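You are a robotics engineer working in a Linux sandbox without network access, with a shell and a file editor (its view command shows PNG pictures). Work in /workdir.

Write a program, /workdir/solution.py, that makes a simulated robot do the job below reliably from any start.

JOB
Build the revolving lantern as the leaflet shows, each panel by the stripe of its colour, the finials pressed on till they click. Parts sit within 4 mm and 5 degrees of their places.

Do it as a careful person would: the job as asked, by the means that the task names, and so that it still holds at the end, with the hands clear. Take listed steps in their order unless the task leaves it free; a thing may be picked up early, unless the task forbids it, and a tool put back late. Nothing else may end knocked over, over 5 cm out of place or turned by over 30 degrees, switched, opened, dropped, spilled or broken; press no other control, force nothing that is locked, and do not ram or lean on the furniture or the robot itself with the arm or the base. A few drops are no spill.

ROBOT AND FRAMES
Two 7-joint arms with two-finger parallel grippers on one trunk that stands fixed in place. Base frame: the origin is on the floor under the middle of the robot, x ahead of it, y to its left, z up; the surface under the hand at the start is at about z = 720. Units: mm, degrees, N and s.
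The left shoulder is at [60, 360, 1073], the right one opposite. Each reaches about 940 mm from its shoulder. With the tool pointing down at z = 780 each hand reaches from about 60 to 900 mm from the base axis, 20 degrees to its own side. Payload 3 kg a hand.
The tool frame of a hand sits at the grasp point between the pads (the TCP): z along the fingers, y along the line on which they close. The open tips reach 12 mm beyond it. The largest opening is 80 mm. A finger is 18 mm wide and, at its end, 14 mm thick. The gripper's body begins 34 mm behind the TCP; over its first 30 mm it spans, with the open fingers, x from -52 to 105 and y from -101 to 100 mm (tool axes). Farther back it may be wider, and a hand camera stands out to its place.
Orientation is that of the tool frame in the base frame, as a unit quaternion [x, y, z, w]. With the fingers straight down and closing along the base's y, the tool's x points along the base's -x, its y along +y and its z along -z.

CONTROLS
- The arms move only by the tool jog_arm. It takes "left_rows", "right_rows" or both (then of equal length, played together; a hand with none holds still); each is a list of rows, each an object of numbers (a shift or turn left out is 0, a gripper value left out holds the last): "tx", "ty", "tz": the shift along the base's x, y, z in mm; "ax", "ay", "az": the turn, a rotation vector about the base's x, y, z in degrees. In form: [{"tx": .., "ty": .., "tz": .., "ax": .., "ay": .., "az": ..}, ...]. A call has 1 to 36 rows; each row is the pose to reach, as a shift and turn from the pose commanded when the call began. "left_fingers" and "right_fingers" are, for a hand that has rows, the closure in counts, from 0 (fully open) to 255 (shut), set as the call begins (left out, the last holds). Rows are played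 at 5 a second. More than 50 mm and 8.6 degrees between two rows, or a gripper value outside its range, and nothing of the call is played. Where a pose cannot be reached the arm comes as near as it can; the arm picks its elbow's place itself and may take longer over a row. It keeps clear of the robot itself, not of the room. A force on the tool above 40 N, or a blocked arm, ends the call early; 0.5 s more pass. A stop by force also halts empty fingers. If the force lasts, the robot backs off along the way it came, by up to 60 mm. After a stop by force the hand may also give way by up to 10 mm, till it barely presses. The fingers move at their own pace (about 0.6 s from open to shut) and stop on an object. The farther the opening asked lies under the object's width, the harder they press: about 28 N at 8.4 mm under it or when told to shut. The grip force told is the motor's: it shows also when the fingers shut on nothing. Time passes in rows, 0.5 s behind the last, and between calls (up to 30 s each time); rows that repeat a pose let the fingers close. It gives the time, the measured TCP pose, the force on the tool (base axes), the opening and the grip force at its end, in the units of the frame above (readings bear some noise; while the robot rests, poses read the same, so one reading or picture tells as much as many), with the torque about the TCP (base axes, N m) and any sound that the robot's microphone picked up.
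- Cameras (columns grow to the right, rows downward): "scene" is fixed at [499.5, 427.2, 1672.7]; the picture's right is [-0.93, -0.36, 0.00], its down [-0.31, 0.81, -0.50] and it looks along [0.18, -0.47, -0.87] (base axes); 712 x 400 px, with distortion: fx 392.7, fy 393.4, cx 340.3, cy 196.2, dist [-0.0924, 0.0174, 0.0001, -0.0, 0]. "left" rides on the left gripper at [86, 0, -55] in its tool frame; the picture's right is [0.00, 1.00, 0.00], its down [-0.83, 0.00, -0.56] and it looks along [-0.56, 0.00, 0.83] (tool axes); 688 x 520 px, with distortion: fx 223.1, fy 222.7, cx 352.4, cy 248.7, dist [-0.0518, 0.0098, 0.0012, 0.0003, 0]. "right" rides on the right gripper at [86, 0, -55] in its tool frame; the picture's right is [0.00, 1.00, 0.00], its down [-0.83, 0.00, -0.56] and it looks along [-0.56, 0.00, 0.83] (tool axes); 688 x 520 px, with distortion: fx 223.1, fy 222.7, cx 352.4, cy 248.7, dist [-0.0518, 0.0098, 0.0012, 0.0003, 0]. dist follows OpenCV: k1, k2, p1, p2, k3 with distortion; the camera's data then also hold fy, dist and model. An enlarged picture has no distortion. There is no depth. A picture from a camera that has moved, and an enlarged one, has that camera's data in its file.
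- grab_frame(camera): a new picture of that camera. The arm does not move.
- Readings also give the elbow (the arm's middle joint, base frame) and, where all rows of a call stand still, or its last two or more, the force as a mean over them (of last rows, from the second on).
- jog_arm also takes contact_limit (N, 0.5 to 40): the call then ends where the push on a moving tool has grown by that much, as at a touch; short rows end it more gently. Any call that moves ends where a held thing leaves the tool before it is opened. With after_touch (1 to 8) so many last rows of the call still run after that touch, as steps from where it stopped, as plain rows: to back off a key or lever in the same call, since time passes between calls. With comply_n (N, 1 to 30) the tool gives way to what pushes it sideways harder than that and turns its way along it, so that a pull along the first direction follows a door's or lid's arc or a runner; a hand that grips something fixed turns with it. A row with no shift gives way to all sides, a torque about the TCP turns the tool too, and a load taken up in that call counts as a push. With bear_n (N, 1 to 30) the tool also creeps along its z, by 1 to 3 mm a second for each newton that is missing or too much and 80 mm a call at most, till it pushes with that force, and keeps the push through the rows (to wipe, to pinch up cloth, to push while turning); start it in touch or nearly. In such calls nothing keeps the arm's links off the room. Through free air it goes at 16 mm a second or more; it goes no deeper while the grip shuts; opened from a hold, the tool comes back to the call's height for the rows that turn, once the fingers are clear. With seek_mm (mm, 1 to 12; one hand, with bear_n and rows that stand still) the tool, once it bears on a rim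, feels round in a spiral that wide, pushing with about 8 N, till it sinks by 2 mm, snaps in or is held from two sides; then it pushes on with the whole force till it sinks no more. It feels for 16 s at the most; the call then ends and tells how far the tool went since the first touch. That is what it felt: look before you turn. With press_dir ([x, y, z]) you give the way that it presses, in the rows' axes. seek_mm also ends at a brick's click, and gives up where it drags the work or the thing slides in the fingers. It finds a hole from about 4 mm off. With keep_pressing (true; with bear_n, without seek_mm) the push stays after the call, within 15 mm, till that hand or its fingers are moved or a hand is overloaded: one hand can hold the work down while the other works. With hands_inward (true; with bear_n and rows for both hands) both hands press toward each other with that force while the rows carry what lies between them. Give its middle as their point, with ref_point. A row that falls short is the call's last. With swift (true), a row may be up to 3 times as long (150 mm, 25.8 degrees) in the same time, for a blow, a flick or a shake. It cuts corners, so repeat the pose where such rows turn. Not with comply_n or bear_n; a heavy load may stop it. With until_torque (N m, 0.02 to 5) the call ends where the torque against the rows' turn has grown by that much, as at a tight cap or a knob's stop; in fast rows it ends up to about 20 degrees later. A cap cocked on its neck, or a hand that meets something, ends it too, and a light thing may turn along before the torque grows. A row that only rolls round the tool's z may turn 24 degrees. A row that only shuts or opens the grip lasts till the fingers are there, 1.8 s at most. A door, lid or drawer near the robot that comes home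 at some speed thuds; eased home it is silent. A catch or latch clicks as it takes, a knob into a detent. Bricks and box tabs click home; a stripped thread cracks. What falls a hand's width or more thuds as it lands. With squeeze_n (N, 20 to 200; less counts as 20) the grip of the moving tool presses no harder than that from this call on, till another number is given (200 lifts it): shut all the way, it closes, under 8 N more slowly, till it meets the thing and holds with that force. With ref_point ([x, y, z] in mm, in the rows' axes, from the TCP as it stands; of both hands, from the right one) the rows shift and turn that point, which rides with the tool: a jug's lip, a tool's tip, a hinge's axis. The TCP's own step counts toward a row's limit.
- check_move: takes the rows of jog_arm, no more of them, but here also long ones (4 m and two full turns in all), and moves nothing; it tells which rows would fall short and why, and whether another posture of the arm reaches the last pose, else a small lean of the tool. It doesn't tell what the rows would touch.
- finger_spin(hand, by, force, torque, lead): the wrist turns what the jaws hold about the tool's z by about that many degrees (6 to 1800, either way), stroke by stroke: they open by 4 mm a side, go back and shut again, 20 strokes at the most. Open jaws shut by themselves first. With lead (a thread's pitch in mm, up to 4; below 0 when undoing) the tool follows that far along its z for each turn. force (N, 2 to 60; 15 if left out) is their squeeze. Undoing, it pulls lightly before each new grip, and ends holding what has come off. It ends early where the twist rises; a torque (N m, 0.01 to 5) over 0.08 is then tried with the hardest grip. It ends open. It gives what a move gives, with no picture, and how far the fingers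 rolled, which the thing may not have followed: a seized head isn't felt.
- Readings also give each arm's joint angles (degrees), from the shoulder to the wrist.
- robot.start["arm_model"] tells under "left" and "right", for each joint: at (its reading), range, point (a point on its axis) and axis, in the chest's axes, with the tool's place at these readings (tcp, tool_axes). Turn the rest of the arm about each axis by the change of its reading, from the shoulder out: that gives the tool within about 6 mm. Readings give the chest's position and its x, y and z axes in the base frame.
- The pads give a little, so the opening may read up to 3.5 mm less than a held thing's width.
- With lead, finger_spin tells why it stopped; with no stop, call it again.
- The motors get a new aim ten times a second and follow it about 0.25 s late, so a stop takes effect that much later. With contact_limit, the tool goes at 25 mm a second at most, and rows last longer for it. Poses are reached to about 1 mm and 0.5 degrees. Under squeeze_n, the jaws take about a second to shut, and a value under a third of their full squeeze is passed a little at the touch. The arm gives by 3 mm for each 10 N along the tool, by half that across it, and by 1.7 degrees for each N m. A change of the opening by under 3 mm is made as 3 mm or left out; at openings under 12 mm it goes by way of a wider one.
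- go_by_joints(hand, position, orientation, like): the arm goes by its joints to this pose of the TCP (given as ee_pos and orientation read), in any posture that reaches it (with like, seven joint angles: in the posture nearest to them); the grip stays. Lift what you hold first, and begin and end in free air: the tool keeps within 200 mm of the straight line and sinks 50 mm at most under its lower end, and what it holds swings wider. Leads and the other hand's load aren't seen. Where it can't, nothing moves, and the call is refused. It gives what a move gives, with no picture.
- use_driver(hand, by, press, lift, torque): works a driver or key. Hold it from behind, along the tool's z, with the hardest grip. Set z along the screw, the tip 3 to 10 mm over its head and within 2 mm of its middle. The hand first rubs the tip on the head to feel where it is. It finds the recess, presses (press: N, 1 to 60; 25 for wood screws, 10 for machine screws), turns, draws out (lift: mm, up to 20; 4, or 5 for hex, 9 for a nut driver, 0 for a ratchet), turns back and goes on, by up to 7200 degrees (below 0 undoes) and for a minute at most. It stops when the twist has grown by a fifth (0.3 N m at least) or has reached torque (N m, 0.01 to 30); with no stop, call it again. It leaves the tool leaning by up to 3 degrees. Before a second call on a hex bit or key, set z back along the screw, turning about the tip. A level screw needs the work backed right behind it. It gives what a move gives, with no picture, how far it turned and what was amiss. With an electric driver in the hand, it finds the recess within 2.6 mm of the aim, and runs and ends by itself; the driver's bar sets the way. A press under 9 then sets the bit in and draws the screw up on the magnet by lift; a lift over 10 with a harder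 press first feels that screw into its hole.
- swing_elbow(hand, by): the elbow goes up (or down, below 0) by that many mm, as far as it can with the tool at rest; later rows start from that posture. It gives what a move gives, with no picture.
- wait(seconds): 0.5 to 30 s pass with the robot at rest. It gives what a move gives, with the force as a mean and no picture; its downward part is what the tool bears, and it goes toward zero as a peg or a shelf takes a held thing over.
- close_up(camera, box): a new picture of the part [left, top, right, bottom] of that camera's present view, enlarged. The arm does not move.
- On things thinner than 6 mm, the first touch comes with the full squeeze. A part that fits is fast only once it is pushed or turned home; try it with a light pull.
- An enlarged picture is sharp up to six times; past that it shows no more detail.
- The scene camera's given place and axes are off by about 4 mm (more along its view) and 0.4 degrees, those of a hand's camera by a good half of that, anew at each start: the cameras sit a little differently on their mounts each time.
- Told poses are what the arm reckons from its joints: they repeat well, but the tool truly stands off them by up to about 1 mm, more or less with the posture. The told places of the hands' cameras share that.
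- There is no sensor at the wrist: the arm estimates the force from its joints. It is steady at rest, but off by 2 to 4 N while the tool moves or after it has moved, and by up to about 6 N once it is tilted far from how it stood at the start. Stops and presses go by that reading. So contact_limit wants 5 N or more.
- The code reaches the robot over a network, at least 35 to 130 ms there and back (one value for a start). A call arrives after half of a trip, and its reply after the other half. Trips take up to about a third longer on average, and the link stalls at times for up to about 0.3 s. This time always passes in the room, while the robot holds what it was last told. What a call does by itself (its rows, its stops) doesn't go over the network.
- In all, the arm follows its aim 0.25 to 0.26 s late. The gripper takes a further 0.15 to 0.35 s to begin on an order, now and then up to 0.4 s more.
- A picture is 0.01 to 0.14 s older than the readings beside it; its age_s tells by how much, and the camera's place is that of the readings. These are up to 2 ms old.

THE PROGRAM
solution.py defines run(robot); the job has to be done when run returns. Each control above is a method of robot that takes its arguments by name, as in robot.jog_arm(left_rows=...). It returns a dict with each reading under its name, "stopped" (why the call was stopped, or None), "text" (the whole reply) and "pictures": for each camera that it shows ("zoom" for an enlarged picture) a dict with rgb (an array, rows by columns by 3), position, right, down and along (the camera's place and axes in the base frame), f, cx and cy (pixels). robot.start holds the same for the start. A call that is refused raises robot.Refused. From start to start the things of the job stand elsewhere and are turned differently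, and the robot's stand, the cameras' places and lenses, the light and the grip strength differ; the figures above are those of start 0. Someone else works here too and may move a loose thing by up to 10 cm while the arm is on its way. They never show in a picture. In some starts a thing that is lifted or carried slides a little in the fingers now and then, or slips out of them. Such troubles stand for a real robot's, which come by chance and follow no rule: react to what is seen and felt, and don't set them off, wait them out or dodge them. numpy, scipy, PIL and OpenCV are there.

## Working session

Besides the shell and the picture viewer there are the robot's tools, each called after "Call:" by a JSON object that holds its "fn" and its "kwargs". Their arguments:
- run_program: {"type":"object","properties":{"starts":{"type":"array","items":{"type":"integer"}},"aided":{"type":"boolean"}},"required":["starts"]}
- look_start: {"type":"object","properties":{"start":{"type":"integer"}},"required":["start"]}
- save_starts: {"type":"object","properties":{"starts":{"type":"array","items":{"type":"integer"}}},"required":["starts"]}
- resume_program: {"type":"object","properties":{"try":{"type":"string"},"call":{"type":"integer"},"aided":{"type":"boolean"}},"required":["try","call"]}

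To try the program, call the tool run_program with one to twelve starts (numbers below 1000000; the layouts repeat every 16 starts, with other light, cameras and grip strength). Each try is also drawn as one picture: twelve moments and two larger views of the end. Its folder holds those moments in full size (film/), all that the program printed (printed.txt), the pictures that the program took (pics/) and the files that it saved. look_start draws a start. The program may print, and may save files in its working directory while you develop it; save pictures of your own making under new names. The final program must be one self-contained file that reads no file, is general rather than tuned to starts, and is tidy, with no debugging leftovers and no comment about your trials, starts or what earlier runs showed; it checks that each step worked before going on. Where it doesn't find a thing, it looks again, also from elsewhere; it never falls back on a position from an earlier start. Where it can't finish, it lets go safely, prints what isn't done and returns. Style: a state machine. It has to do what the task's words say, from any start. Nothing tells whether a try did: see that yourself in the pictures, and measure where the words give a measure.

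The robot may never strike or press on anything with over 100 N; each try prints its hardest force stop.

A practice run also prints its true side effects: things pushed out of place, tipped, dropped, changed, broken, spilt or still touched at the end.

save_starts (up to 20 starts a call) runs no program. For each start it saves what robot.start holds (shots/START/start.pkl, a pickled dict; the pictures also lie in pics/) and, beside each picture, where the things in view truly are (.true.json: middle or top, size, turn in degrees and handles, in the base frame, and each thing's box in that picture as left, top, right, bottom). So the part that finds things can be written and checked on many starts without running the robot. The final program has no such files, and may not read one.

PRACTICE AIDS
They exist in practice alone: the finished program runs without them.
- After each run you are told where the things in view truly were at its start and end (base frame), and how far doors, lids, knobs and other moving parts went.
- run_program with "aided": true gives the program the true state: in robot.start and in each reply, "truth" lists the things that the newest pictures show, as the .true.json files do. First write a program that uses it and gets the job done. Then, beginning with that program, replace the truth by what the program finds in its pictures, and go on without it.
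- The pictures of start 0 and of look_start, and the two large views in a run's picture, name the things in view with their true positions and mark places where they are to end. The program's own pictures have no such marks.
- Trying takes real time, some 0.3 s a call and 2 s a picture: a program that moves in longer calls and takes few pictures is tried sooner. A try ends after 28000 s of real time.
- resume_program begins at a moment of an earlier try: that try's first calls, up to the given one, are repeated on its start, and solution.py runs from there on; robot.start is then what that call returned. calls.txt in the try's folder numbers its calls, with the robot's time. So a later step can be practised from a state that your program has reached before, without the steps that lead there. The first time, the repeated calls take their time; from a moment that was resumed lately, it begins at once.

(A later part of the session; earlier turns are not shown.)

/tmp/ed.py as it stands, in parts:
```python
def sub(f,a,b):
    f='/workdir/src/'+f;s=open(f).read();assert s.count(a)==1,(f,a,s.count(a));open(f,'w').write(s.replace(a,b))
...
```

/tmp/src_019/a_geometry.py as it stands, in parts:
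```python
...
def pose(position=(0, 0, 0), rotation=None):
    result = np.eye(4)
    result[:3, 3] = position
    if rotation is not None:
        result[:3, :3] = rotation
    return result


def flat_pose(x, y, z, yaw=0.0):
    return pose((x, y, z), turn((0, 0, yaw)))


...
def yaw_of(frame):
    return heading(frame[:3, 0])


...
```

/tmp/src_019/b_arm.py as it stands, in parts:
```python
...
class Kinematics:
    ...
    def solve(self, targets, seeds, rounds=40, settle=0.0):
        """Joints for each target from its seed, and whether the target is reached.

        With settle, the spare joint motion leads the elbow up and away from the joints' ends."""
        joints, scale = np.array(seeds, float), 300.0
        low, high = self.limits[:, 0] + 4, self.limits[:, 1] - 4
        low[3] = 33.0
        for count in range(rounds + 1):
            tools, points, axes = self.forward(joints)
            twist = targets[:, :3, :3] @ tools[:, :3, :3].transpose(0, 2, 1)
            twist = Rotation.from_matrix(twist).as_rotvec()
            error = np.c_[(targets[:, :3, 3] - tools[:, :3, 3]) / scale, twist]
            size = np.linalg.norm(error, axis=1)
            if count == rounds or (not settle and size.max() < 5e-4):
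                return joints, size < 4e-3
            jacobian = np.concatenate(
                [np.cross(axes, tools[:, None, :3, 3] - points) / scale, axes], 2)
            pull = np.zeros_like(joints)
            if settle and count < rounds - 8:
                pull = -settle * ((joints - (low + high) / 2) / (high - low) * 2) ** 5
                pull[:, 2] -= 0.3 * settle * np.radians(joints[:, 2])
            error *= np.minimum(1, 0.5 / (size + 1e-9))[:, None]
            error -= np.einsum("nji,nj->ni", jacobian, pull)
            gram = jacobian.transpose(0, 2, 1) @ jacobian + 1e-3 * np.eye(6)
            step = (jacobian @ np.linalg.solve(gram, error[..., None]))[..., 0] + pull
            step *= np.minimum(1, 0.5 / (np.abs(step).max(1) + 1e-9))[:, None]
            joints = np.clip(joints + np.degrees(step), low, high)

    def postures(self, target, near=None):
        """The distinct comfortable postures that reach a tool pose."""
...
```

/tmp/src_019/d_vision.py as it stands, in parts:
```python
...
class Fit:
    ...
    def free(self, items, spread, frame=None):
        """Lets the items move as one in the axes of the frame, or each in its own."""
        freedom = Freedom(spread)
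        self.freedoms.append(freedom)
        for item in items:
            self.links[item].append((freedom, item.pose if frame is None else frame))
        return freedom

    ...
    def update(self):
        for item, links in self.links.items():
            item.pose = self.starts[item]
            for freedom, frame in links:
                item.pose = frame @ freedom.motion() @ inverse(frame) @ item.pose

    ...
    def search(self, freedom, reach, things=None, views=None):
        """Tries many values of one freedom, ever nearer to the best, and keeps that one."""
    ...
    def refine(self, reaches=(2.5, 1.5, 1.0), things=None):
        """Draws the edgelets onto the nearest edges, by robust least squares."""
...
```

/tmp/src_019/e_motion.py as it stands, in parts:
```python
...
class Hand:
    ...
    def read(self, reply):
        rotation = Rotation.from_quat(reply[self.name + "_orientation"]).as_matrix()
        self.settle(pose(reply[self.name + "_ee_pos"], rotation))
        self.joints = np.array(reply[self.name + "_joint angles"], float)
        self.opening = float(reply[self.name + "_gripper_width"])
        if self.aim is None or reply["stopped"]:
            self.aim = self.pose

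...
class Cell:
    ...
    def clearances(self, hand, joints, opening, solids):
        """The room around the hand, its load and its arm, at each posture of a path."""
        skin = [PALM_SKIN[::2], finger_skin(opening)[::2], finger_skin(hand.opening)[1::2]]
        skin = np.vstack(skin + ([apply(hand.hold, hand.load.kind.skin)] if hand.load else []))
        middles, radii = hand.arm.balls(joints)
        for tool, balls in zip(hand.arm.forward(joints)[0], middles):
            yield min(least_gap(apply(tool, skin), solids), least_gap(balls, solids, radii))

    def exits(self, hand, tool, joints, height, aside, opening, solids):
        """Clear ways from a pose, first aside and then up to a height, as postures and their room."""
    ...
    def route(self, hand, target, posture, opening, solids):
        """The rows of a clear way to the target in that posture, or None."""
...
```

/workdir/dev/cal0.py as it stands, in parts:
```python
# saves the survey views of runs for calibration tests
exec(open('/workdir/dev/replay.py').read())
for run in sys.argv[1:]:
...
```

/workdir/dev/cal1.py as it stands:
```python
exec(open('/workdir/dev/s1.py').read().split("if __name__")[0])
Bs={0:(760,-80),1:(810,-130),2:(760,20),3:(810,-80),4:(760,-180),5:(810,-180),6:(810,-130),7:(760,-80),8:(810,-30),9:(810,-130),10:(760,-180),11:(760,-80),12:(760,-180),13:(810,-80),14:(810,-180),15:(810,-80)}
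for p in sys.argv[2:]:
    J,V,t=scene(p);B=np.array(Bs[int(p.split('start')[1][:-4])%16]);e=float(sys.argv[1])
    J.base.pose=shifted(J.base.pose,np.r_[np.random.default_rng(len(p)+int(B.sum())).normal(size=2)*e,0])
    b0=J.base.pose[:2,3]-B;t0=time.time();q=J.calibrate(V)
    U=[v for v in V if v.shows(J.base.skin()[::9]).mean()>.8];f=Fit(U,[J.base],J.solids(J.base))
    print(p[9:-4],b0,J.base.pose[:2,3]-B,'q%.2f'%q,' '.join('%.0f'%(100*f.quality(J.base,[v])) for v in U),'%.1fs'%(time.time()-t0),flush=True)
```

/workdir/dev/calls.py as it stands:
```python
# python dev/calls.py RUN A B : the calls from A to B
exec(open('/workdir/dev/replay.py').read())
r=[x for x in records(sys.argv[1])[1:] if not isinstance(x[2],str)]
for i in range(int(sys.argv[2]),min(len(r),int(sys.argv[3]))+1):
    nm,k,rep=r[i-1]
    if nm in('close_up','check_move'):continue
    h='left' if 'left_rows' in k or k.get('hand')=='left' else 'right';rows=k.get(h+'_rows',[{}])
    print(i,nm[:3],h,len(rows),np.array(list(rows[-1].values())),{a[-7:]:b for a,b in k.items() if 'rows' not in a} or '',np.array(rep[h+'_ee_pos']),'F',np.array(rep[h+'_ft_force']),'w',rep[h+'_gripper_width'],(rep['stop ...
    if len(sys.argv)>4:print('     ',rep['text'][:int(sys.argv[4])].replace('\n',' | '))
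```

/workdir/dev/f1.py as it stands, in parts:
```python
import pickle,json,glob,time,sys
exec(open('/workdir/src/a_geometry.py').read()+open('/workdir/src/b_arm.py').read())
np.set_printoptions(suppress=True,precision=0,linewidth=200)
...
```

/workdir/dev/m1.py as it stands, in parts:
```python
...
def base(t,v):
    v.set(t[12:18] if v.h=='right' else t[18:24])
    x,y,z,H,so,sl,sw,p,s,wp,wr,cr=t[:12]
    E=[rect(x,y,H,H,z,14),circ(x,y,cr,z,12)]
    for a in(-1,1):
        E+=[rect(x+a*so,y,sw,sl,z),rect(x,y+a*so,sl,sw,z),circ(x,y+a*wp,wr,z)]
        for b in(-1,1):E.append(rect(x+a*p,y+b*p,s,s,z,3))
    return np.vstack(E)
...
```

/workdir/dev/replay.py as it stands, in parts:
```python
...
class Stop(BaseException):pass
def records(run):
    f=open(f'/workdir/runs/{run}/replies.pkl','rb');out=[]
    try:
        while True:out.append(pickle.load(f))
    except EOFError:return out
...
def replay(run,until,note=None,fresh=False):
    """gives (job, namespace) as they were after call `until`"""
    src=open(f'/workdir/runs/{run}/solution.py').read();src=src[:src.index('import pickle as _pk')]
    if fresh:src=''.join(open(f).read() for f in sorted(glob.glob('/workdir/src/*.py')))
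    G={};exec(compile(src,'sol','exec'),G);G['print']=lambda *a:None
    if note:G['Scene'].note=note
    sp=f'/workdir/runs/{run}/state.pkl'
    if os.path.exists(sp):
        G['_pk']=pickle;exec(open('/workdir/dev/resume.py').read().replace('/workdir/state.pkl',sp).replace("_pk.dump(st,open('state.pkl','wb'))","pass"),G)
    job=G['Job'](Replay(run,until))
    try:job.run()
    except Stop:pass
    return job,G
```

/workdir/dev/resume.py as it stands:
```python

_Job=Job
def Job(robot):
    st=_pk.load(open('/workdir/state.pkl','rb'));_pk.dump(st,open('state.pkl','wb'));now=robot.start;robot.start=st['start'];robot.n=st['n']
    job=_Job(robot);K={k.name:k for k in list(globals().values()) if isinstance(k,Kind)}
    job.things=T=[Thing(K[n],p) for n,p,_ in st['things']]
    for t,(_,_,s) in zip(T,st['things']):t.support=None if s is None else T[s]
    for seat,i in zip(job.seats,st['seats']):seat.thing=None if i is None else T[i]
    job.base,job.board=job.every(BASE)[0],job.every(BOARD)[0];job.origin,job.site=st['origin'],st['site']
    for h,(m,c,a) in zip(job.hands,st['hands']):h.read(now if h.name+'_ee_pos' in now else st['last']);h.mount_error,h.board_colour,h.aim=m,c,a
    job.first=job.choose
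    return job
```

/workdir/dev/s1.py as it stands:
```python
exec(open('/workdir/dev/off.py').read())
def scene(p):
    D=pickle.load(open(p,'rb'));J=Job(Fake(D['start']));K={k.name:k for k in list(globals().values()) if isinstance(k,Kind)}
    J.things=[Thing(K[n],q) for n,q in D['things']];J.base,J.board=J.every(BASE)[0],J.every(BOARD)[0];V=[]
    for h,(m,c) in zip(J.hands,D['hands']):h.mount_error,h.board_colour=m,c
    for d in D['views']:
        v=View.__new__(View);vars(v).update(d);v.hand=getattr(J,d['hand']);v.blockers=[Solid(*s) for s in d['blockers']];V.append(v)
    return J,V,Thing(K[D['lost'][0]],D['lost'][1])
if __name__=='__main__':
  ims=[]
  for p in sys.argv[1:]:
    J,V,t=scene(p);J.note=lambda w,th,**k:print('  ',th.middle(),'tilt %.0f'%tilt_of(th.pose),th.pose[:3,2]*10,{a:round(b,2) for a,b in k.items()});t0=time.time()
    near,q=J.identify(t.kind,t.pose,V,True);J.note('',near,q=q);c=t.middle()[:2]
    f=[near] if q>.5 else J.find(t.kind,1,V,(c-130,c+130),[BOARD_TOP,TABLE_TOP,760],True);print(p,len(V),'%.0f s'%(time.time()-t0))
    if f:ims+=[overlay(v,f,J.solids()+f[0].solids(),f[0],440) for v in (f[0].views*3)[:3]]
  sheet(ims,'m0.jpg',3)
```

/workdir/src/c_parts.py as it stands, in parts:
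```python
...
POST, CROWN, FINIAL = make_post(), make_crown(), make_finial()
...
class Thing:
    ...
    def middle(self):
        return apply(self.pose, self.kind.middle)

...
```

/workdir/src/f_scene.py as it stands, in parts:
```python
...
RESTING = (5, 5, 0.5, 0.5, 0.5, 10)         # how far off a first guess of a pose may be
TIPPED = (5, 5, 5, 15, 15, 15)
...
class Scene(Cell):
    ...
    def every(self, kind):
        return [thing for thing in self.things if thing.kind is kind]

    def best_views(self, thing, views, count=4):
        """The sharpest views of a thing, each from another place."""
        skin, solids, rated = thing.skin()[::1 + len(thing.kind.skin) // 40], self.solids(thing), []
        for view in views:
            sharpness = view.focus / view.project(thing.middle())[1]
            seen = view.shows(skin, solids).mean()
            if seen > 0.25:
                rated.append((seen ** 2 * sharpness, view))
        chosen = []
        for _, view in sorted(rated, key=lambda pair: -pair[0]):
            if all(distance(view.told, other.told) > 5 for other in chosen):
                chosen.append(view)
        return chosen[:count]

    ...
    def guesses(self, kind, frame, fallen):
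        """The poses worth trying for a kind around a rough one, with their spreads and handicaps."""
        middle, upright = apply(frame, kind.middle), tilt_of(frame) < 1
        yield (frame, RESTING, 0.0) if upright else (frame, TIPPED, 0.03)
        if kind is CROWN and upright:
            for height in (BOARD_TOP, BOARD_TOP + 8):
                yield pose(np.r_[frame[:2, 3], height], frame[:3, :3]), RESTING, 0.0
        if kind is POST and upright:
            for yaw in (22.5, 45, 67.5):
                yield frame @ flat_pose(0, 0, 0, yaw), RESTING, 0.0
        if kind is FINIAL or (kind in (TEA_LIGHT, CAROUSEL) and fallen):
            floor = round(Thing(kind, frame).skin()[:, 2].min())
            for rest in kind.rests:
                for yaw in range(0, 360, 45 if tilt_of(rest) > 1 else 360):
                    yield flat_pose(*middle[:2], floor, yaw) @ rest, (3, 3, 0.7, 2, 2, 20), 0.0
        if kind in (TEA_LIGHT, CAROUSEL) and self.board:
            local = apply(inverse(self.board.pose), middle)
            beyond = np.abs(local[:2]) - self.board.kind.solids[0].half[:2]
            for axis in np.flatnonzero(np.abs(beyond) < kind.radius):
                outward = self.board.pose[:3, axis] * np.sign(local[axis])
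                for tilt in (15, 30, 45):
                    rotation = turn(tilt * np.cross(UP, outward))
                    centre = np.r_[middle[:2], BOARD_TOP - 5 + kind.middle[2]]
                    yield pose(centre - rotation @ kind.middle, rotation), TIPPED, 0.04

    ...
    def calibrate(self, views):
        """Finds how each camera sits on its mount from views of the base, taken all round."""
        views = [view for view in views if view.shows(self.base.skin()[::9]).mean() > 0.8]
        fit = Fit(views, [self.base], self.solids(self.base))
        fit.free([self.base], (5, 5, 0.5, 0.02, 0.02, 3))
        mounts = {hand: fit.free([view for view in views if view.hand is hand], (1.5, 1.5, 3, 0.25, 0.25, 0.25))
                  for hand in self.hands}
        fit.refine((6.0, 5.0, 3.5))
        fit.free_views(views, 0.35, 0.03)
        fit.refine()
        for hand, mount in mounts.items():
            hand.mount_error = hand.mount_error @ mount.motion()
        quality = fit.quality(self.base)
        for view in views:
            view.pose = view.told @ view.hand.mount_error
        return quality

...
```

```bash
cd /workdir && cp -r src /tmp/src_021 && python - <<'E'
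exec(open('/workdir/dev/ed.py').read())
sub('f_scene.py','''        fit.free([self.base], (5, 5, 0.5, 0.02, 0.02, 3))
''','''        fit.free([self.base], (8, 8, 0.5, 0.02, 0.02, 3))
''')
sub('f_scene.py','''        fit.refine((6.0, 5.0, 3.5))
''','''        for view in views:
            leeway = fit.free([view], (7, 7, 3, 0.1, 0.1, 1.5), pose(self.base.middle()))
            for reach in (18.0, 6.0):
                fit.search(leeway, reach, views=[view])
            leeway.spread /= 1000
        fit.refine((3.5, 5.0, 3.5))
''')
E
cat dev/ed.py; (python dev/cal1.py 0 /tmp/cal/*.pkl > /tmp/y1 & python dev/cal1.py 6 /tmp/cal/*.pkl >/tmp/y2; wait); paste <(cut -c1-52 /tmp/y1) <(cut -c13-110 /tmp/y2)
```

```text
def sub(f,a,b):
    f='/workdir/src/'+f;s=open(f).read();assert s.count(a)==1,(f,a,s.count(a));open(f,'w').write(s.replace(a,b))
def block(f,a,z,b):
    """replaces from a up to (not including) z"""
    f='/workdir/src/'+f;s=open(f).read();assert s.count(a)==1,(f,a,s.count(a));i=s.index(a);j=s.index(z,i+1) if z else len(s);open(f,'w').write(s[:i]+b+s[j:])
017_start16 [-1.1 -2.6] [0.4 0.5] q0.80 70 56 73 79 	[-1.8 -8.2] [0.3 0.1] q0.80 67 68 73 78 71 77 22 70 73 75 74 71 76 75 75 0.8s
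017_start17 [ 2.8 -4.8] [-0.4 -0.2] q0.81 67 62 71 7	[  2.1 -10.5] [-0.4 -0.2] q0.80 67 62 71 76 64 76 70 71 67 54 74 75 76 78 76 0.9s
017_start19 [1.7 4. ] [-0.9 -0.2] q0.81 72 51 63 72 	[ 4.1 14. ] [-0.9 -0.2] q0.81 72 51 63 72 72 79 73 75 73 75 76 79 74 73 0.8s
017_start20 [0.9 2.9] [-0.1 -0.4] q0.72 63 73 67 71 	[-9.3  3.3] [-0.2 -0.4] q0.72 63 73 67 71 44 64 55 67 73 59 68 59 0.6s
017_start21 [ 3.9 -1.8] [ 0.1 -1.7] q0.74 70 74 73 7	[-3.4 -8.5] [ 0.1 -1.7] q0.74 70 74 73 75 70 62 60 69 65 70 71 72 0.8s
017_start24 [-3.1 -0.5] [-0.4 -0.8] q0.79 68 73 63 7	[ 1.9 -5.4] [-0.4 -0.7] q0.79 68 73 61 72 66 73 70 74 81 79 80 78 79 0.8s
018_start16 [-1.  -2.5] [0.4 0.1] q0.81 74 68 79 77 	[-1.7 -8.1] [0.4 0.1] q0.81 74 68 79 77 71 77 70 74 69 69 66 75 77 77 0.9s
018_start17 [ 2.9 -4.8] [-0.3 -0.2] q0.81 64 61 67 6	[  2.2 -10.5] [-0.3 -0.2] q0.81 64 61 67 63 75 66 64 52 63 77 70 76 79 79 0.8s
018_start19 [1.7 3.6] [-0.8 -0.1] q0.81 74 62 71 74 	[ 4.1 13.7] [-0.8 -0.1] q0.81 74 62 70 74 79 81 73 73 72 75 76 80 77 72 0.8s
018_start20 [1. 3.] [-0.  -0.3] q0.72 62 73 68 71 46	[-9.2  3.4] [-0.  -0.3] q0.72 62 73 68 71 46 63 55 65 73 63 70 56 0.6s
018_start21 [ 3.8 -1.9] [ 0.1 -1.7] q0.75 71 74 74 7	[-3.5 -8.6] [ 0.1 -1.7] q0.75 71 74 74 75 70 62 59 65 69 70 71 71 0.6s
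018_start24 [-3.  -0.5] [-0.4 -0.8] q0.79 65 71 61 7	[ 1.9 -5.4] [-0.5 -0.7] q0.79 66 71 58 72 66 75 70 73 81 77 80 74 75 0.8s
019_start32 [ 1.4 -3.9] [-0.  -1.3] q0.78 68 45 66 6	[ 0.7 -9.5] [-0.  -1.3] q0.78 68 45 66 69 74 75 73 76 75 73 75 77 73 62 0.8s
019_start33 [0.4 1. ] [ 0.6 -0.1] q0.71 57 28 70 73 	[-0.3 -4.6] [ 0.6 -0.1] q0.71 57 28 70 72 59 64 61 57 66 68 67 64 65 62 0.6s
019_start34 [0.6 1.6] [-0.1  0.3] q0.76 61 49 60 70 	[ 5.5 -3.3] [-0.2  0.3] q0.76 61 49 61 71 67 72 48 60 39 66 79 69 76 74 68 1.0s
019_start35 [-0.4 -5.5] [0.6 0.4] q0.78 65 61 69 68 	[2.  4.6] [0.6 0.4] q0.78 65 61 69 68 72 74 73 78 73 77 76 79 72 75 0.8s
019_start36 [-1.5  0.5] [-1.4  0.1] q0.69 65 61 59 6	[-11.7   0.9] [-1.4  0.1] q0.69 60 59 64 68 39 56 62 64 69 62 65 61 0.8s
019_start37 [-1.   6.2] [-1.6  2. ] q0.74 66 72 61 7	[-8.4 -0.5] [-1.6  2. ] q0.74 66 72 61 74 57 61 52 38 66 59 66 64 0.7s
019_start38 [4.  6.8] [-0.8  0.6] q0.79 58 31 69 71 	[3.3 1.2] [-0.8  0.6] q0.79 58 31 69 71 72 72 71 62 74 77 66 73 55 0.8s
019_start39 [-3.   5.8] [1.2 0.1] q0.70 56 34 59 68 	[-3.7  0.2] [1.2 0.1] q0.70 55 34 58 68 69 69 59 48 61 55 64 60 61 62 58 40 1.1s
019_start40 [-0.1  1.6] [-0.9 -0.5] q0.71 41 22 65 6	[ 4.8 -3.3] [-1.  -0.4] q0.71 44 28 65 70 59 66 51 58 49 60 59 60 67 62 54 1.0s
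019_start41 [5.  0.1] [0.5 0.6] q0.69 59 50 63 64 67	[ 4.3 -5.6] [0.5 0.7] q0.69 59 50 62 64 67 67 59 62 66 65 63 65 69 67 0.8s
019_start42 [-3.1 -1.3] [-1.   0.5] q0.72 63 63 62 6	[-13.3  -0.9] [-1.   0.6] q0.71 63 63 64 66 50 64 66 69 72 67 73 65 0.8s
019_start43 [2.3 5.5] [1.8 0.6] q0.74 39 25 58 64 56	[ 1.6 -0.2] [1.7 0.6] q0.74 38 25 59 64 55 58 51 65 42 60 75 70 75 75 60 0.9s
021_start100 [-1.1  0.4] [-0.4  0.4] q0.73 70 77 61 	 [ 5.6 -8. ] [-0.4  0.4] q0.73 70 77 60 72 59 61 55 67 74 67 71 59 0.6s
021_start101 [3.7 8.4] [-0.6  1.7] q0.68 55 71 71 73	 [-2.5  5.4] [-0.6  1.7] q0.67 55 70 72 73 59 55 47 59 64 58 63 61 0.7s
021_start102 [ 0.6 -0.1] [-1.5 -0.8] q0.68 32 12 29 	 [ 6.6 -4.7] [-1.4 -0.7] q0.68 32 12 27 49 65 70 58 51 58 61 57 62 63 58 0.7s
021_start103 [-3.2 -1.5] [-1.2 -0.6] q0.75 49 22 54 	 [ 2.7 -6.1] [-1.2 -0.6] q0.73 50 36 54 64 59 64 55 70 61 67 79 70 78 73 71 0.9s
021_start104 [-5.2  3.7] [-1.4  0.4] q0.73 53 30 63 	 [-7.3  1.4] [-1.4  0.4] q0.73 53 30 63 69 63 69 62 60 62 41 55 71 67 73 65 55 0.9s
021_start105 [-6.  -0.8] [-0.7 -0.2] q0.68 59 49 63 	 [-0.1 -5.4] [-0.7 -0.2] q0.68 59 49 63 70 65 68 49 59 59 61 63 65 65 64 58 0.8s
021_start106 [3.3 2.1] [0.8 0.2] q0.79 59 70 71 74 6	 [10.  -6.3] [0.8 0.2] q0.79 60 70 71 74 63 71 71 64 74 76 78 60 0.6s
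021_start107 [ 4.7 -9.6] [ 1.3 -1.1] q0.74 52 57 67 	 [ 10.7 -14.1] [ 1.3 -1.1] q0.74 51 57 66 71 65 71 66 39 53 57 66 74 69 64 0.8s
021_start108 [1.1 0.7] [ 0.8 -0.2] q0.71 60 71 71 74	 [ 7.8 -7.7] [ 0.8 -0.2] q0.71 60 71 71 74 55 55 49 63 61 64 67 58 0.6s
021_start109 [ 0.5 -1.7] [-0.2 -1. ] q0.77 70 67 74 	 [-25.8   3. ] [-9.7  0.6] q0.37 26 20 32 41 26 33 37 16 18 30 11 17 21 17 0.8s
021_start110 [-3.1  2.8] [ 0.9 -0.3] q0.77 66 78 75 	 [-9.2 -0.3] [ 0.9 -0.3] q0.77 67 78 75 77 66 66 65 73 77 68 70 72 0.7s
021_start111 [ 3.7 -3.1] [ 1.2 -0.1] q0.78 67 48 76 	 [-22.6   1.6] [ 1.2 -0.1] q0.78 67 48 76 75 70 72 69 69 65 69 71 74 73 72 0.8s
```

```bash
cd /workdir && grep -v "^#[0-9]* \(find\|around\) " runs/021_start101/log.txt | cut -c1-190 | tail -14; cat > /tmp/t.py <<'E'
exec(open('/workdir/dev/replay.py').read())
J,G=replay('021_start101',10**6);globals().update({k:v for k,v in G.items() if k not in('print','replay')})
h=J.right;print(h.pose,h.joints,h.opening,J.left.pose[:3,3])
solids=J.solids()+J.left.solids(margin=35)
print('room',list(J.clearances(h,h.joints[None],h.opening,solids)))
outward=np.array((0,h.arm.side,0))
for aside in (0 * outward, 130 * outward, -110 * h.pose[:3, 2], 130 * outward - (130, 0, 0)):
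  for H in (940,1020,1100):
    print(aside,H,[np.round(r) for p,r in J.exits(h,h.pose,h.joints,H,aside,h.opening,solids)])
print(h.arm.postures(h.home,h.joints))
pickle.dump(dict(start=J.robot.start,things=[(x.kind.name,x.pose) for x in J.things],lost=('base',J.base.pose),hands=[(h.mount_error,h.board_colour) for h in J.hands],views=[],state=[(h.pose,h.joints,h.opening) for h in J.hands]),open('/tmp/101.pkl','wb'))
E
time python /tmp/t.py
```

```text
#144 PRINT RECOVERED 3
#148 gauge q 0.74 fq 0.71 own [-0.4  1.9 -0.4  0.   0.8  0.1] whole [ 2.   0.8 -0.6 -0.1]
#150 gauge q 0.75 fq 0.71 own [ 0.1  0.1  0.4 -0.   0.1 -0.1] whole [ 0.4  0.2 -0.3  0. ]
#153 lined off [0.9 0.1 0.5] turn [-0.4  0.3  0.2]
#155 gauge q 0.71 fq 0.68 own [-0.2  0.1 -0.2 -0.1  0.  -0.1] whole [-0.1 -0.   0.1 -0. ]
#155 enter depth 4.72 F [-1.6  1.1 -1.3]
#157 lower left [-0.2 -0.2 -0.2]
#160 gauge q 0.72 fq 0.72 own [ 0.2 -0.4 -1.2 -1.5 -0.3 -0.1] whole [-0.2 -0.   0.2  0. ]
#160 inspect off 1.36 turned 1.12 at [-58.4 -59.1   7. ]
#160 push_back
#160 finish
#161 PRINT Trouble: the right hand finds no way to [ 420. -470. 1120.].
#161 PRINT The lantern is built.
end t=317 real=576 cpu=93
diverged at 34 close_up jog_arm
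[[ -0.   -1.   -0.  664.6]
 [ -1.    0.    0.   70.9]
 [ -0.    0.   -1.  902.5]
 [  0.    0.    0.    1. ]] [ 14.4  49.8  30.3  74.7 -25.5  62.3 -41.4] 35.4 [ 420.3  470.4 1120. ]
room [13.719217923625935]
[ 0. -0.  0.] 940 [array([14., 23., 40.]), array([14., 23., 40.])]
[ 0. -0.  0.] 1020 [array([14., 33., 40., 40., 40.]), array([14., 33., 40., 40., 40.])]
[ 0. -0.  0.] 1100 [array([14., 31., 40., 40., 40., 40., 40., 40.]), array([14., 31., 40., 40., 40., 40., 40., 40.])]
[   0. -130.    0.] 940 [array([14., 19., 13., 21., 40., 40., 40., 40.]), array([14., 19., 13., 21., 40., 40., 40., 40.])]
[   0. -130.    0.] 1020 [array([14., 19., 13., 21., 40., 40., 40., 40., 40., 40.]), array([14., 19., 13., 21., 40., 40., 40., 40., 40., 40.])]
[   0. -130.    0.] 1100 [array([14., 19., 13., 21., 40., 40., 40., 40., 40., 40., 40., 40., 40.]), array([14., 19., 13., 21., 40., 40., 40., 40., 40., 40., 40., 40., 40.])]
[  0.6  -0.3 110. ] 940 [array([14., 31., 40., 40., 40., 40., 40.]), array([14., 31., 40., 40., 40., 40., 40.])]
[  0.6  -0.3 110. ] 1020 [array([14., 31., 40., 40., 40., 40., 40., 40., 40.]), array([14., 31., 40., 40., 40., 40., 40., 40., 40.])]
[  0.6  -0.3 110. ] 1100 [array([14., 31., 40., 40., 40., 40., 40., 40., 40., 40., 40., 40.]), array([14., 31., 40., 40., 40., 40., 40., 40., 40., 40., 40., 40.])]
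[-130. -130.    0.] 940 []
[-130. -130.    0.] 1020 []
[-130. -130.    0.] 1100 []
[array([-18.2, -32.5,   1. , 142.9,   0.6,  69.6, -17.5])]
real	0m31.380s
user	0m30.622s
sys	0m0.250s
```

```bash
cd /workdir && cat > /tmp/t.py <<'E'
exec(open('/workdir/dev/replay.py').read())
exec(open('/workdir/dev/s1.py').read().split("if __name__")[0])
J,V,t=scene('/tmp/101.pkl')
r=records('021_start101');last=[x[2] for x in r[1:] if 'right_ee_pos' in x[2]][-1]
for h in J.hands:h.aim=None;h.read(last)
p=min(J.every(POST),key=lambda t:t.pose[1,3]);p.pose=J.base.pose@pose((-58,-58,8))
h=J.right;print(h.pose,h.joints,h.opening,J.left.pose[:3,3],h.arm.limits.T)
solids=J.solids()+J.left.solids(margin=35)
print('room',list(J.clearances(h,h.joints[None],h.opening,solids)))
outward=np.array((0,h.arm.side,0))
for aside in (0 * outward, 130 * outward, -110 * h.pose[:3, 2], 130 * outward - (130, 0, 0)):
  for H in (940,1020,1100):
    print(aside,H,[(np.round(r),p[-1]) for p,r in J.exits(h,h.pose,h.joints,H,aside,h.opening,solids)][:1])
g=h.arm.postures(h.home,h.joints);print(g)
print(J.route(h,h.home,g[0],h.opening,solids) is not None)
E
time python /tmp/t.py; python dev/calls.py 021_start101 156 162 300 | cut -c1-200
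```

```text
[[   0.     1.    -0.   751.4]
 [   0.9   -0.    -0.5 -236.2]
 [  -0.5   -0.    -0.9  908.5]
 [   0.     0.     0.     1. ]] [ 23.8  43.5  -9.5  79.6 -23.1  68.3 117.2] 35.7 [ 420.2  470.  1120.2] [[-164.  -99. -164.    6. -164.  -33. -209.]
 [ 164.   99.  164.  174.  164.  179.  119.]]
room [12.712235191322579]
[ 0. -0.  0.] 940 []
[ 0. -0.  0.] 1020 []
[ 0. -0.  0.] 1100 []
[   0. -130.    0.] 940 []
[   0. -130.    0.] 1020 []
[   0. -130.    0.] 1100 []
[ 1.  53.9 95.9] 940 []
[ 1.  53.9 95.9] 1020 []
[ 1.  53.9 95.9] 1100 []
[-130. -130.    0.] 940 []
[-130. -130.    0.] 1020 []
[-130. -130.    0.] 1100 []
[array([-11. , -32.6,  -5.1, 142.9,  -3. ,  69.6, -14.3])]
False
156 jog right 3 [-0.   0.5 -8.8  0.   0.   0. ] {'t_limit': 9.0} [ 752.2 -237.3  874.5] F [0.3 0.7 0.3] w 18.6  
      time_s: 310.7 | left_ee_pos: [420.2, 470.0, 1120.2] | left_orientation: [0.001, 1.0, 0.001, 0.001] | left_ft_force: [0.6, 0.3, 0.2] | left_ft_torque: [0.0, 0.24, -0.1] | left_gripper_width: 80.1
157 jog right 6 [-0.5  0.5 -6.   0.   0.   0. ] {'t_limit': 7.0} [ 751.6 -236.8  868.3] F [ 0.7 -2.2 -0.7] w 18.6  
      time_s: 312.4 | left_ee_pos: [420.2, 469.8, 1120.2] | left_orientation: [0.001, 1.0, 0.001, 0.001] | left_ft_force: [0.6, 0.0, 0.3] | left_ft_torque: [0.01, 0.24, -0.12] | left_gripper_width: 80
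158 jog right 1 [0. 0. 0. 0. 0. 0.] {'fingers': 143} [ 751.6 -236.   868.5] F [-0.5  0.5 -4. ] w 35.7  
      time_s: 313.4 | left_ee_pos: [420.2, 470.0, 1120.2] | left_orientation: [0.001, 1.0, 0.001, 0.001] | left_ft_force: [0.6, 0.0, 0.3] | left_mean force: [0.63, 0.01, 0.31] | left_ft_torque: [0.02,
159 jog right 5 [ 0.2 -0.  40.   0.   0.   0. ] {'t_limit': 14.0} [ 751.5 -236.1  908.7] F [-0.8  0.4 -4.4] w 35.7  
      time_s: 315.6 | left_ee_pos: [420.2, 470.0, 1120.1] | left_orientation: [0.001, 1.0, 0.001, 0.001] | left_ft_force: [0.6, 0.0, 0.3] | left_ft_torque: [0.01, 0.25, -0.11] | left_gripper_width: 80
161 jog left 2 [0. 0. 0. 0. 0. 0.]  [ 420.2  470.  1120.2] F [0.6 0.  0.3] w 80.1  
      time_s: 317.0 | left_ee_pos: [420.2, 470.0, 1120.2] | left_orientation: [0.001, 1.0, 0.001, 0.001] | left_ft_force: [0.6, 0.0, 0.3] | left_mean force: [0.61, 0.01, 0.32] | left_ft_torque: [0.02,
real	0m1.494s
user	0m1.088s
sys	0m0.125s
```

```bash
cd /workdir && python - <<'E'
exec(open('/workdir/dev/ed.py').read())
sub('b_arm.py','''            pull = np.zeros_like(joints)
''','''            outward = np.einsum("nji,ni->nj", jacobian, error)
            jacobian[np.where(outward > 0, joints >= high, joints <= low)] = 0.0
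            pull = np.zeros_like(joints)
''')
E
time python /tmp/t.py | tail -15
```

```text
room [12.712235191322579]
[ 0. -0.  0.] 940 [(array([13., 18., 31.]), array([ 26. ,  41.4, -12.5,  79. , -21. ,  70.7, 115. ]))]
[ 0. -0.  0.] 1020 [(array([13., 28., 40., 40., 40.]), array([ 24.4,  36.9,  -9.9,  74.3, -22.5,  79.2, 112.4]))]
[ 0. -0.  0.] 1100 [(array([13., 27., 40., 40., 40., 40., 40., 40.]), array([ 24.6,  35.5, -10.3,  65.3, -22. ,  88.7, 108.2]))]
[   0. -130.    0.] 940 []
[   0. -130.    0.] 1020 []
[   0. -130.    0.] 1100 []
[ 1.  53.9 95.9] 940 [(array([13., 29., 40., 40., 40., 40., 40.]), array([ 30.1,  41.7, -13.4,  64.4, -18.6,  85.6, 112.6]))]
[ 1.  53.9 95.9] 1020 [(array([13., 29., 40., 40., 40., 40., 40., 40., 40.]), array([ 29.6,  42.9, -13.9,  51.2, -18.2,  96.8, 108.1]))]
[ 1.  53.9 95.9] 1100 [(array([13., 29., 40., 40., 40., 40., 40., 40., 40., 40., 40., 40.]), array([ 30.3,  39.2, -14.6,  45.8, -19.1, 105.3, 104.7]))]
[-130. -130.    0.] 940 []
[-130. -130.    0.] 1020 []
[-130. -130.    0.] 1100 []
[array([-11. , -32.6,  -5.1, 142.9,  -3. ,  69.6, -14.3])]
True
real	0m1.492s
user	0m1.423s
sys	0m0.060s
```

```bash
cd /workdir && python - <<'E'
exec(open('/workdir/dev/ed.py').read())
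sub('b_arm.py','''            jacobian[np.where(outward > 0, joints >= high, joints <= low)] = 0.0
''','''            jacobian[at_end & np.where(outward > 0, joints >= high, joints <= low)] = 0.0
''')
sub('b_arm.py','''        low[3] = 33.0
''','''        low[3] = 33.0
        at_end = (joints <= low) | (joints >= high)
''')
sub('f_scene.py','''        yield (frame, RESTING, 0.0) if upright else (frame, TIPPED, 0.03)
''','''        if kind is POST and upright:
            frame = flat_pose(*frame[:3, 3], yaw_of(self.board.pose))
        yield (frame, RESTING, 0.0) if upright else (frame, TIPPED, 0.03)
''')
sub('f_scene.py','''                yield frame @ flat_pose(0, 0, 0, yaw), RESTING, 0.0
''','''                yield frame @ flat_pose(0, 0, 0, yaw), RESTING, 0.06
''')
E
python /tmp/t.py | tail -2; sed -n 95,206p src/a_geometry.py
```

```text
[array([-11. , -32.6,  -5.1, 142.9,  -3. ,  69.6, -14.3])]
True
    return turn(unit(axis) * math.degrees(math.atan2(np.linalg.norm(axis), cosine)))


def tool_rotation(towards, lean, spin=0.0, roll=0.0):
    """A tool that leans from straight down towards a heading.

    With spin 0 its camera is under it, with spin 180 on top; roll tips the closing line."""
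    return (turn((0, 0, towards)) @ turn((roll, 0, 0)) @ turn((0, -lean, 0))
            @ turn((0, 0, spin)) @ TOOL_DOWN)


def circle(count):
    angles = np.linspace(0, 2 * np.pi, count, endpoint=False)
    return np.c_[np.cos(angles), np.sin(angles), np.zeros(count)]


class Solid:
    """A box or an upright cylinder in the frame of the thing that it belongs to."""

    def __init__(self, frame, half, is_round=False):
        self.frame, self.half, self.is_round = frame, np.asarray(half, float), is_round
        self.reach = float(np.linalg.norm(self.half))

    def moved(self, frame):
        return Solid(frame @ self.frame, self.half, self.is_round)

    def gap(self, points):
        """The signed distance of each point from the surface."""
        local = (points - self.frame[:3, 3]) @ self.frame[:3, :3]
        if self.is_round:
            over = np.stack([np.hypot(local[:, 0], local[:, 1]) - self.half[0],
                             np.abs(local[:, 2]) - self.half[2]], 1)
        else:
            over = np.abs(local) - self.half
        return np.sqrt((np.maximum(over, 0) ** 2).sum(1)) + np.minimum(over.max(1), 0)

    def hides(self, eye, points, grown=0.0):
        """Which of the points lie behind this solid as seen from the eye."""
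        start = (eye - self.frame[:3, 3]) @ self.frame[:3, :3]
        way = (points - eye) @ self.frame[:3, :3]
        way = np.where(np.abs(way) < 1e-9, 1e-9, way)
        half = self.half + grown
        one, other = (-half - start) / way, (half - start) / way
        enter, leave = np.minimum(one, other).max(1), np.maximum(one, other).min(1)
        if self.is_round:
            square = (way[:, :2] ** 2).sum(1)
            middle = -(way[:, :2] @ start[:2]) / square
            spread = middle ** 2 - (start[:2] @ start[:2] - half[0] ** 2) / square
            spread = np.sqrt(np.maximum(spread, 0))
            enter, leave = np.maximum(enter, middle - spread), np.minimum(leave, middle + spread)
        return (enter < leave) & (enter < 1) & (leave > 0)

    def outline(self, grown):
        """Points whose convex hull is the solid, grown by a margin."""
        across = (circle(12) if self.is_round
                  else np.array([(x, y, 0) for x in (-1, 0, 1) for y in (-1, 0, 1)]))
        points = np.vstack([across + z * UP for z in (-1, 0, 1)])
        return apply(self.frame, points * (self.half + grown))

    def skin(self, spacing):
        """Points on the surface, at most the spacing apart."""
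        def ticks(half):
            return np.linspace(-half, half, math.ceil(2 * half / spacing) + 1)

        if self.is_round:
            radius = self.half[0]
            rings = [(radius, z) for z in ticks(self.half[2])]
            rings += [(r, side * self.half[2]) for side in (-1, 1)
                      for r in np.arange(radius - spacing, 0, -spacing)]
            points = [r * circle(max(6, math.ceil(6.3 * r / spacing))) + z * UP for r, z in rings]
            return apply(self.frame, np.vstack(points))
        grid = np.stack(np.meshgrid(*[ticks(half) for half in self.half]), -1).reshape(-1, 3)
        return apply(self.frame, grid[(np.abs(grid) > self.half - 1e-6).any(1)])


def box(x, y, z):
    """A box from the ranges that it spans."""
    spans = np.array([x, y, z], float)
    return Solid(pose(spans.mean(1)), np.abs(spans[:, 1] - spans[:, 0]) / 2)


def cylinder(radius, z):
    return Solid(pose((0, 0, (z[0] + z[1]) / 2)), (radius, radius, abs(z[1] - z[0]) / 2), True)


def least_gap(points, solids, radii=0.0):
    """The least distance between the balls around the points and the solids."""
    low, high = points.min(0), points.max(0)
    margin, least = np.max(radii) + 40.0, 40.0
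    for solid in solids:
        middle = solid.frame[:3, 3]
        extent = np.abs(solid.frame[:3, :3]) @ solid.half + margin
        if (middle + extent > low).all() and (middle - extent < high).all():
            least = min(least, float((solid.gap(points) - radii).min()))
    return least


def hidden(eye, points, solids, grown=0.0):
    """Which of the points some solid hides from the eye."""
    result = np.zeros(len(points), bool)
    if not len(points):
        return result
    middle = points.mean(0)
    way, spread = middle - eye, float(np.linalg.norm(points - middle, axis=1).max())
    for solid in solids:
        offset = solid.frame[:3, 3] - eye
        share = min(max(offset @ way / (way @ way), 0.0), 1.0)
        if np.linalg.norm(offset - share * way) < solid.reach + spread + 2:
            result |= solid.hides(eye, points, grown)
    return result
```

```bash
cd /workdir && for r in runs/01[5-9]* runs/021*; do [ -f $r/log.txt ] && awk -v r=$r '/ task /{t=$0} /confirm quality 0\.[0-3]/{c=1;l=$0} / found /{if(c){print r, substr(t,1,55), "|", l, "|", $0};c=0} /grip/{c=0}' $r/log.txt; done | cut -c6-220
```

```text
019_start37 #260 task post [-138.   298.    78.9] tilt 0 right c1.3 | #263 confirm quality 0.24 moved [ 0.7 -0.5 -0.3] | #273 found post [-143.9  298.8   78.9] tilt 0
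021_start103 #135 task post [ 77.3 440.2  31.4] tilt 115 left c20.2  | #138 confirm quality 0.02 moved [0.3 1.8 0.1] | #156 found post [-157.3  273.6   75.1] tilt 160
021_start103 #156 task post [-157.3  273.6   75.1] tilt 160 right c2 | #159 confirm quality 0.35 moved [1.2 3.5 0. ] | #170 found post [-154.4  273.3   83.8] tilt 20
021_start105 #162 task post [-238.9 -417.4   27.7] tilt 116 right c8 | #165 confirm quality 0.06 moved [-2.  2. -1.] | #211 found post [-472.9 -779.3   24.4] tilt 119
021_start107 #210 task post [-189.6   44.2    9. ] tilt 90 right c11 | #213 confirm quality 0.16 moved [ 0.8  0.6 -0.3] | #222 found post [-130.1  -32.4    6.9] tilt 90
021_start107 #222 task post [-130.1  -32.4    6.9] tilt 90 left c15. | #227 confirm quality 0.25 moved [ 0.7  1.3 -0.3] | #238 found post [-134.2  -29.3    6.9] tilt 90
```

```bash
cd /workdir && python - <<'E'
s=open('dev/replay.py').read()
s=s.replace("    sp=f'/workdir/runs/{run}/state.pkl'\n","    full=open(f'/workdir/runs/{run}/solution.py').read()\n    if '\\nKINDS=' in full:exec(full[full.index('\\nKINDS='):],G)\n    sp=f'/workdir/runs/{run}/state.pkl'\n")
open('dev/replay.py','w').write(s)
E
cat > dev/grab.py <<'E'
# python dev/grab.py RUN.. : saves things and the views of every seek of the runs
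exec(open('/workdir/dev/replay.py').read())
for run in sys.argv[1:]:
    last=int([l for l in open(f'/workdir/runs/{run}/log.txt') if ' found ' in l][-1].split()[0][1:])
    def note(self,what,thing=None,**k):
        n=self.robot.n
        if what=='found':
            L=sys._getframe(1).f_locals;t=L['thing']
            sol=lambda s:(s.frame,s.half,s.is_round)
            pickle.dump(dict(start=self.robot.start,things=[(x.kind.name,x.pose) for x in self.things],lost=(t.kind.name,t.pose),found=thing.pose,span=L['span'],
              hands=[(h.mount_error,h.board_colour) for h in self.hands],views=[dict(vars(v),hand=v.hand.name,blockers=list(map(sol,v.blockers))) for v in L['views']]),open(f'/tmp/seek/{run}_{n}.pkl','wb'))
            if n>=last:raise Stop()
    replay(run,10**6,note)
E
mkdir -p /tmp/seek; (timeout 560 python dev/grab.py 021_start110 021_start111 021_start104 021_start108 021_start103 021_start100 & timeout 560 python dev/grab.py 021_start105 021_start107 021_start101; wait); ls /tmp/seek
```

```text
021_start100_108.pkl
021_start100_51.pkl
021_start100_80.pkl
021_start101_130.pkl
021_start101_53.pkl
021_start101_80.pkl
021_start103_118.pkl
021_start103_135.pkl
021_start103_156.pkl
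021_start103_170.pkl
021_start103_51.pkl
021_start103_80.pkl
021_start104_46.pkl
021_start104_72.pkl
021_start105_145.pkl
021_start105_162.pkl
021_start105_211.pkl
021_start105_236.pkl
021_start105_273.pkl
021_start105_48.pkl
021_start105_78.pkl
021_start105_98.pkl
021_start107_103.pkl
021_start107_124.pkl
021_start107_144.pkl
021_start107_167.pkl
021_start107_177.pkl
021_start107_197.pkl
021_start107_222.pkl
021_start107_238.pkl
021_start107_47.pkl
021_start107_75.pkl
021_start107_84.pkl
021_start108_52.pkl
021_start108_69.pkl
021_start110_82.pkl
021_start111_48.pkl
```

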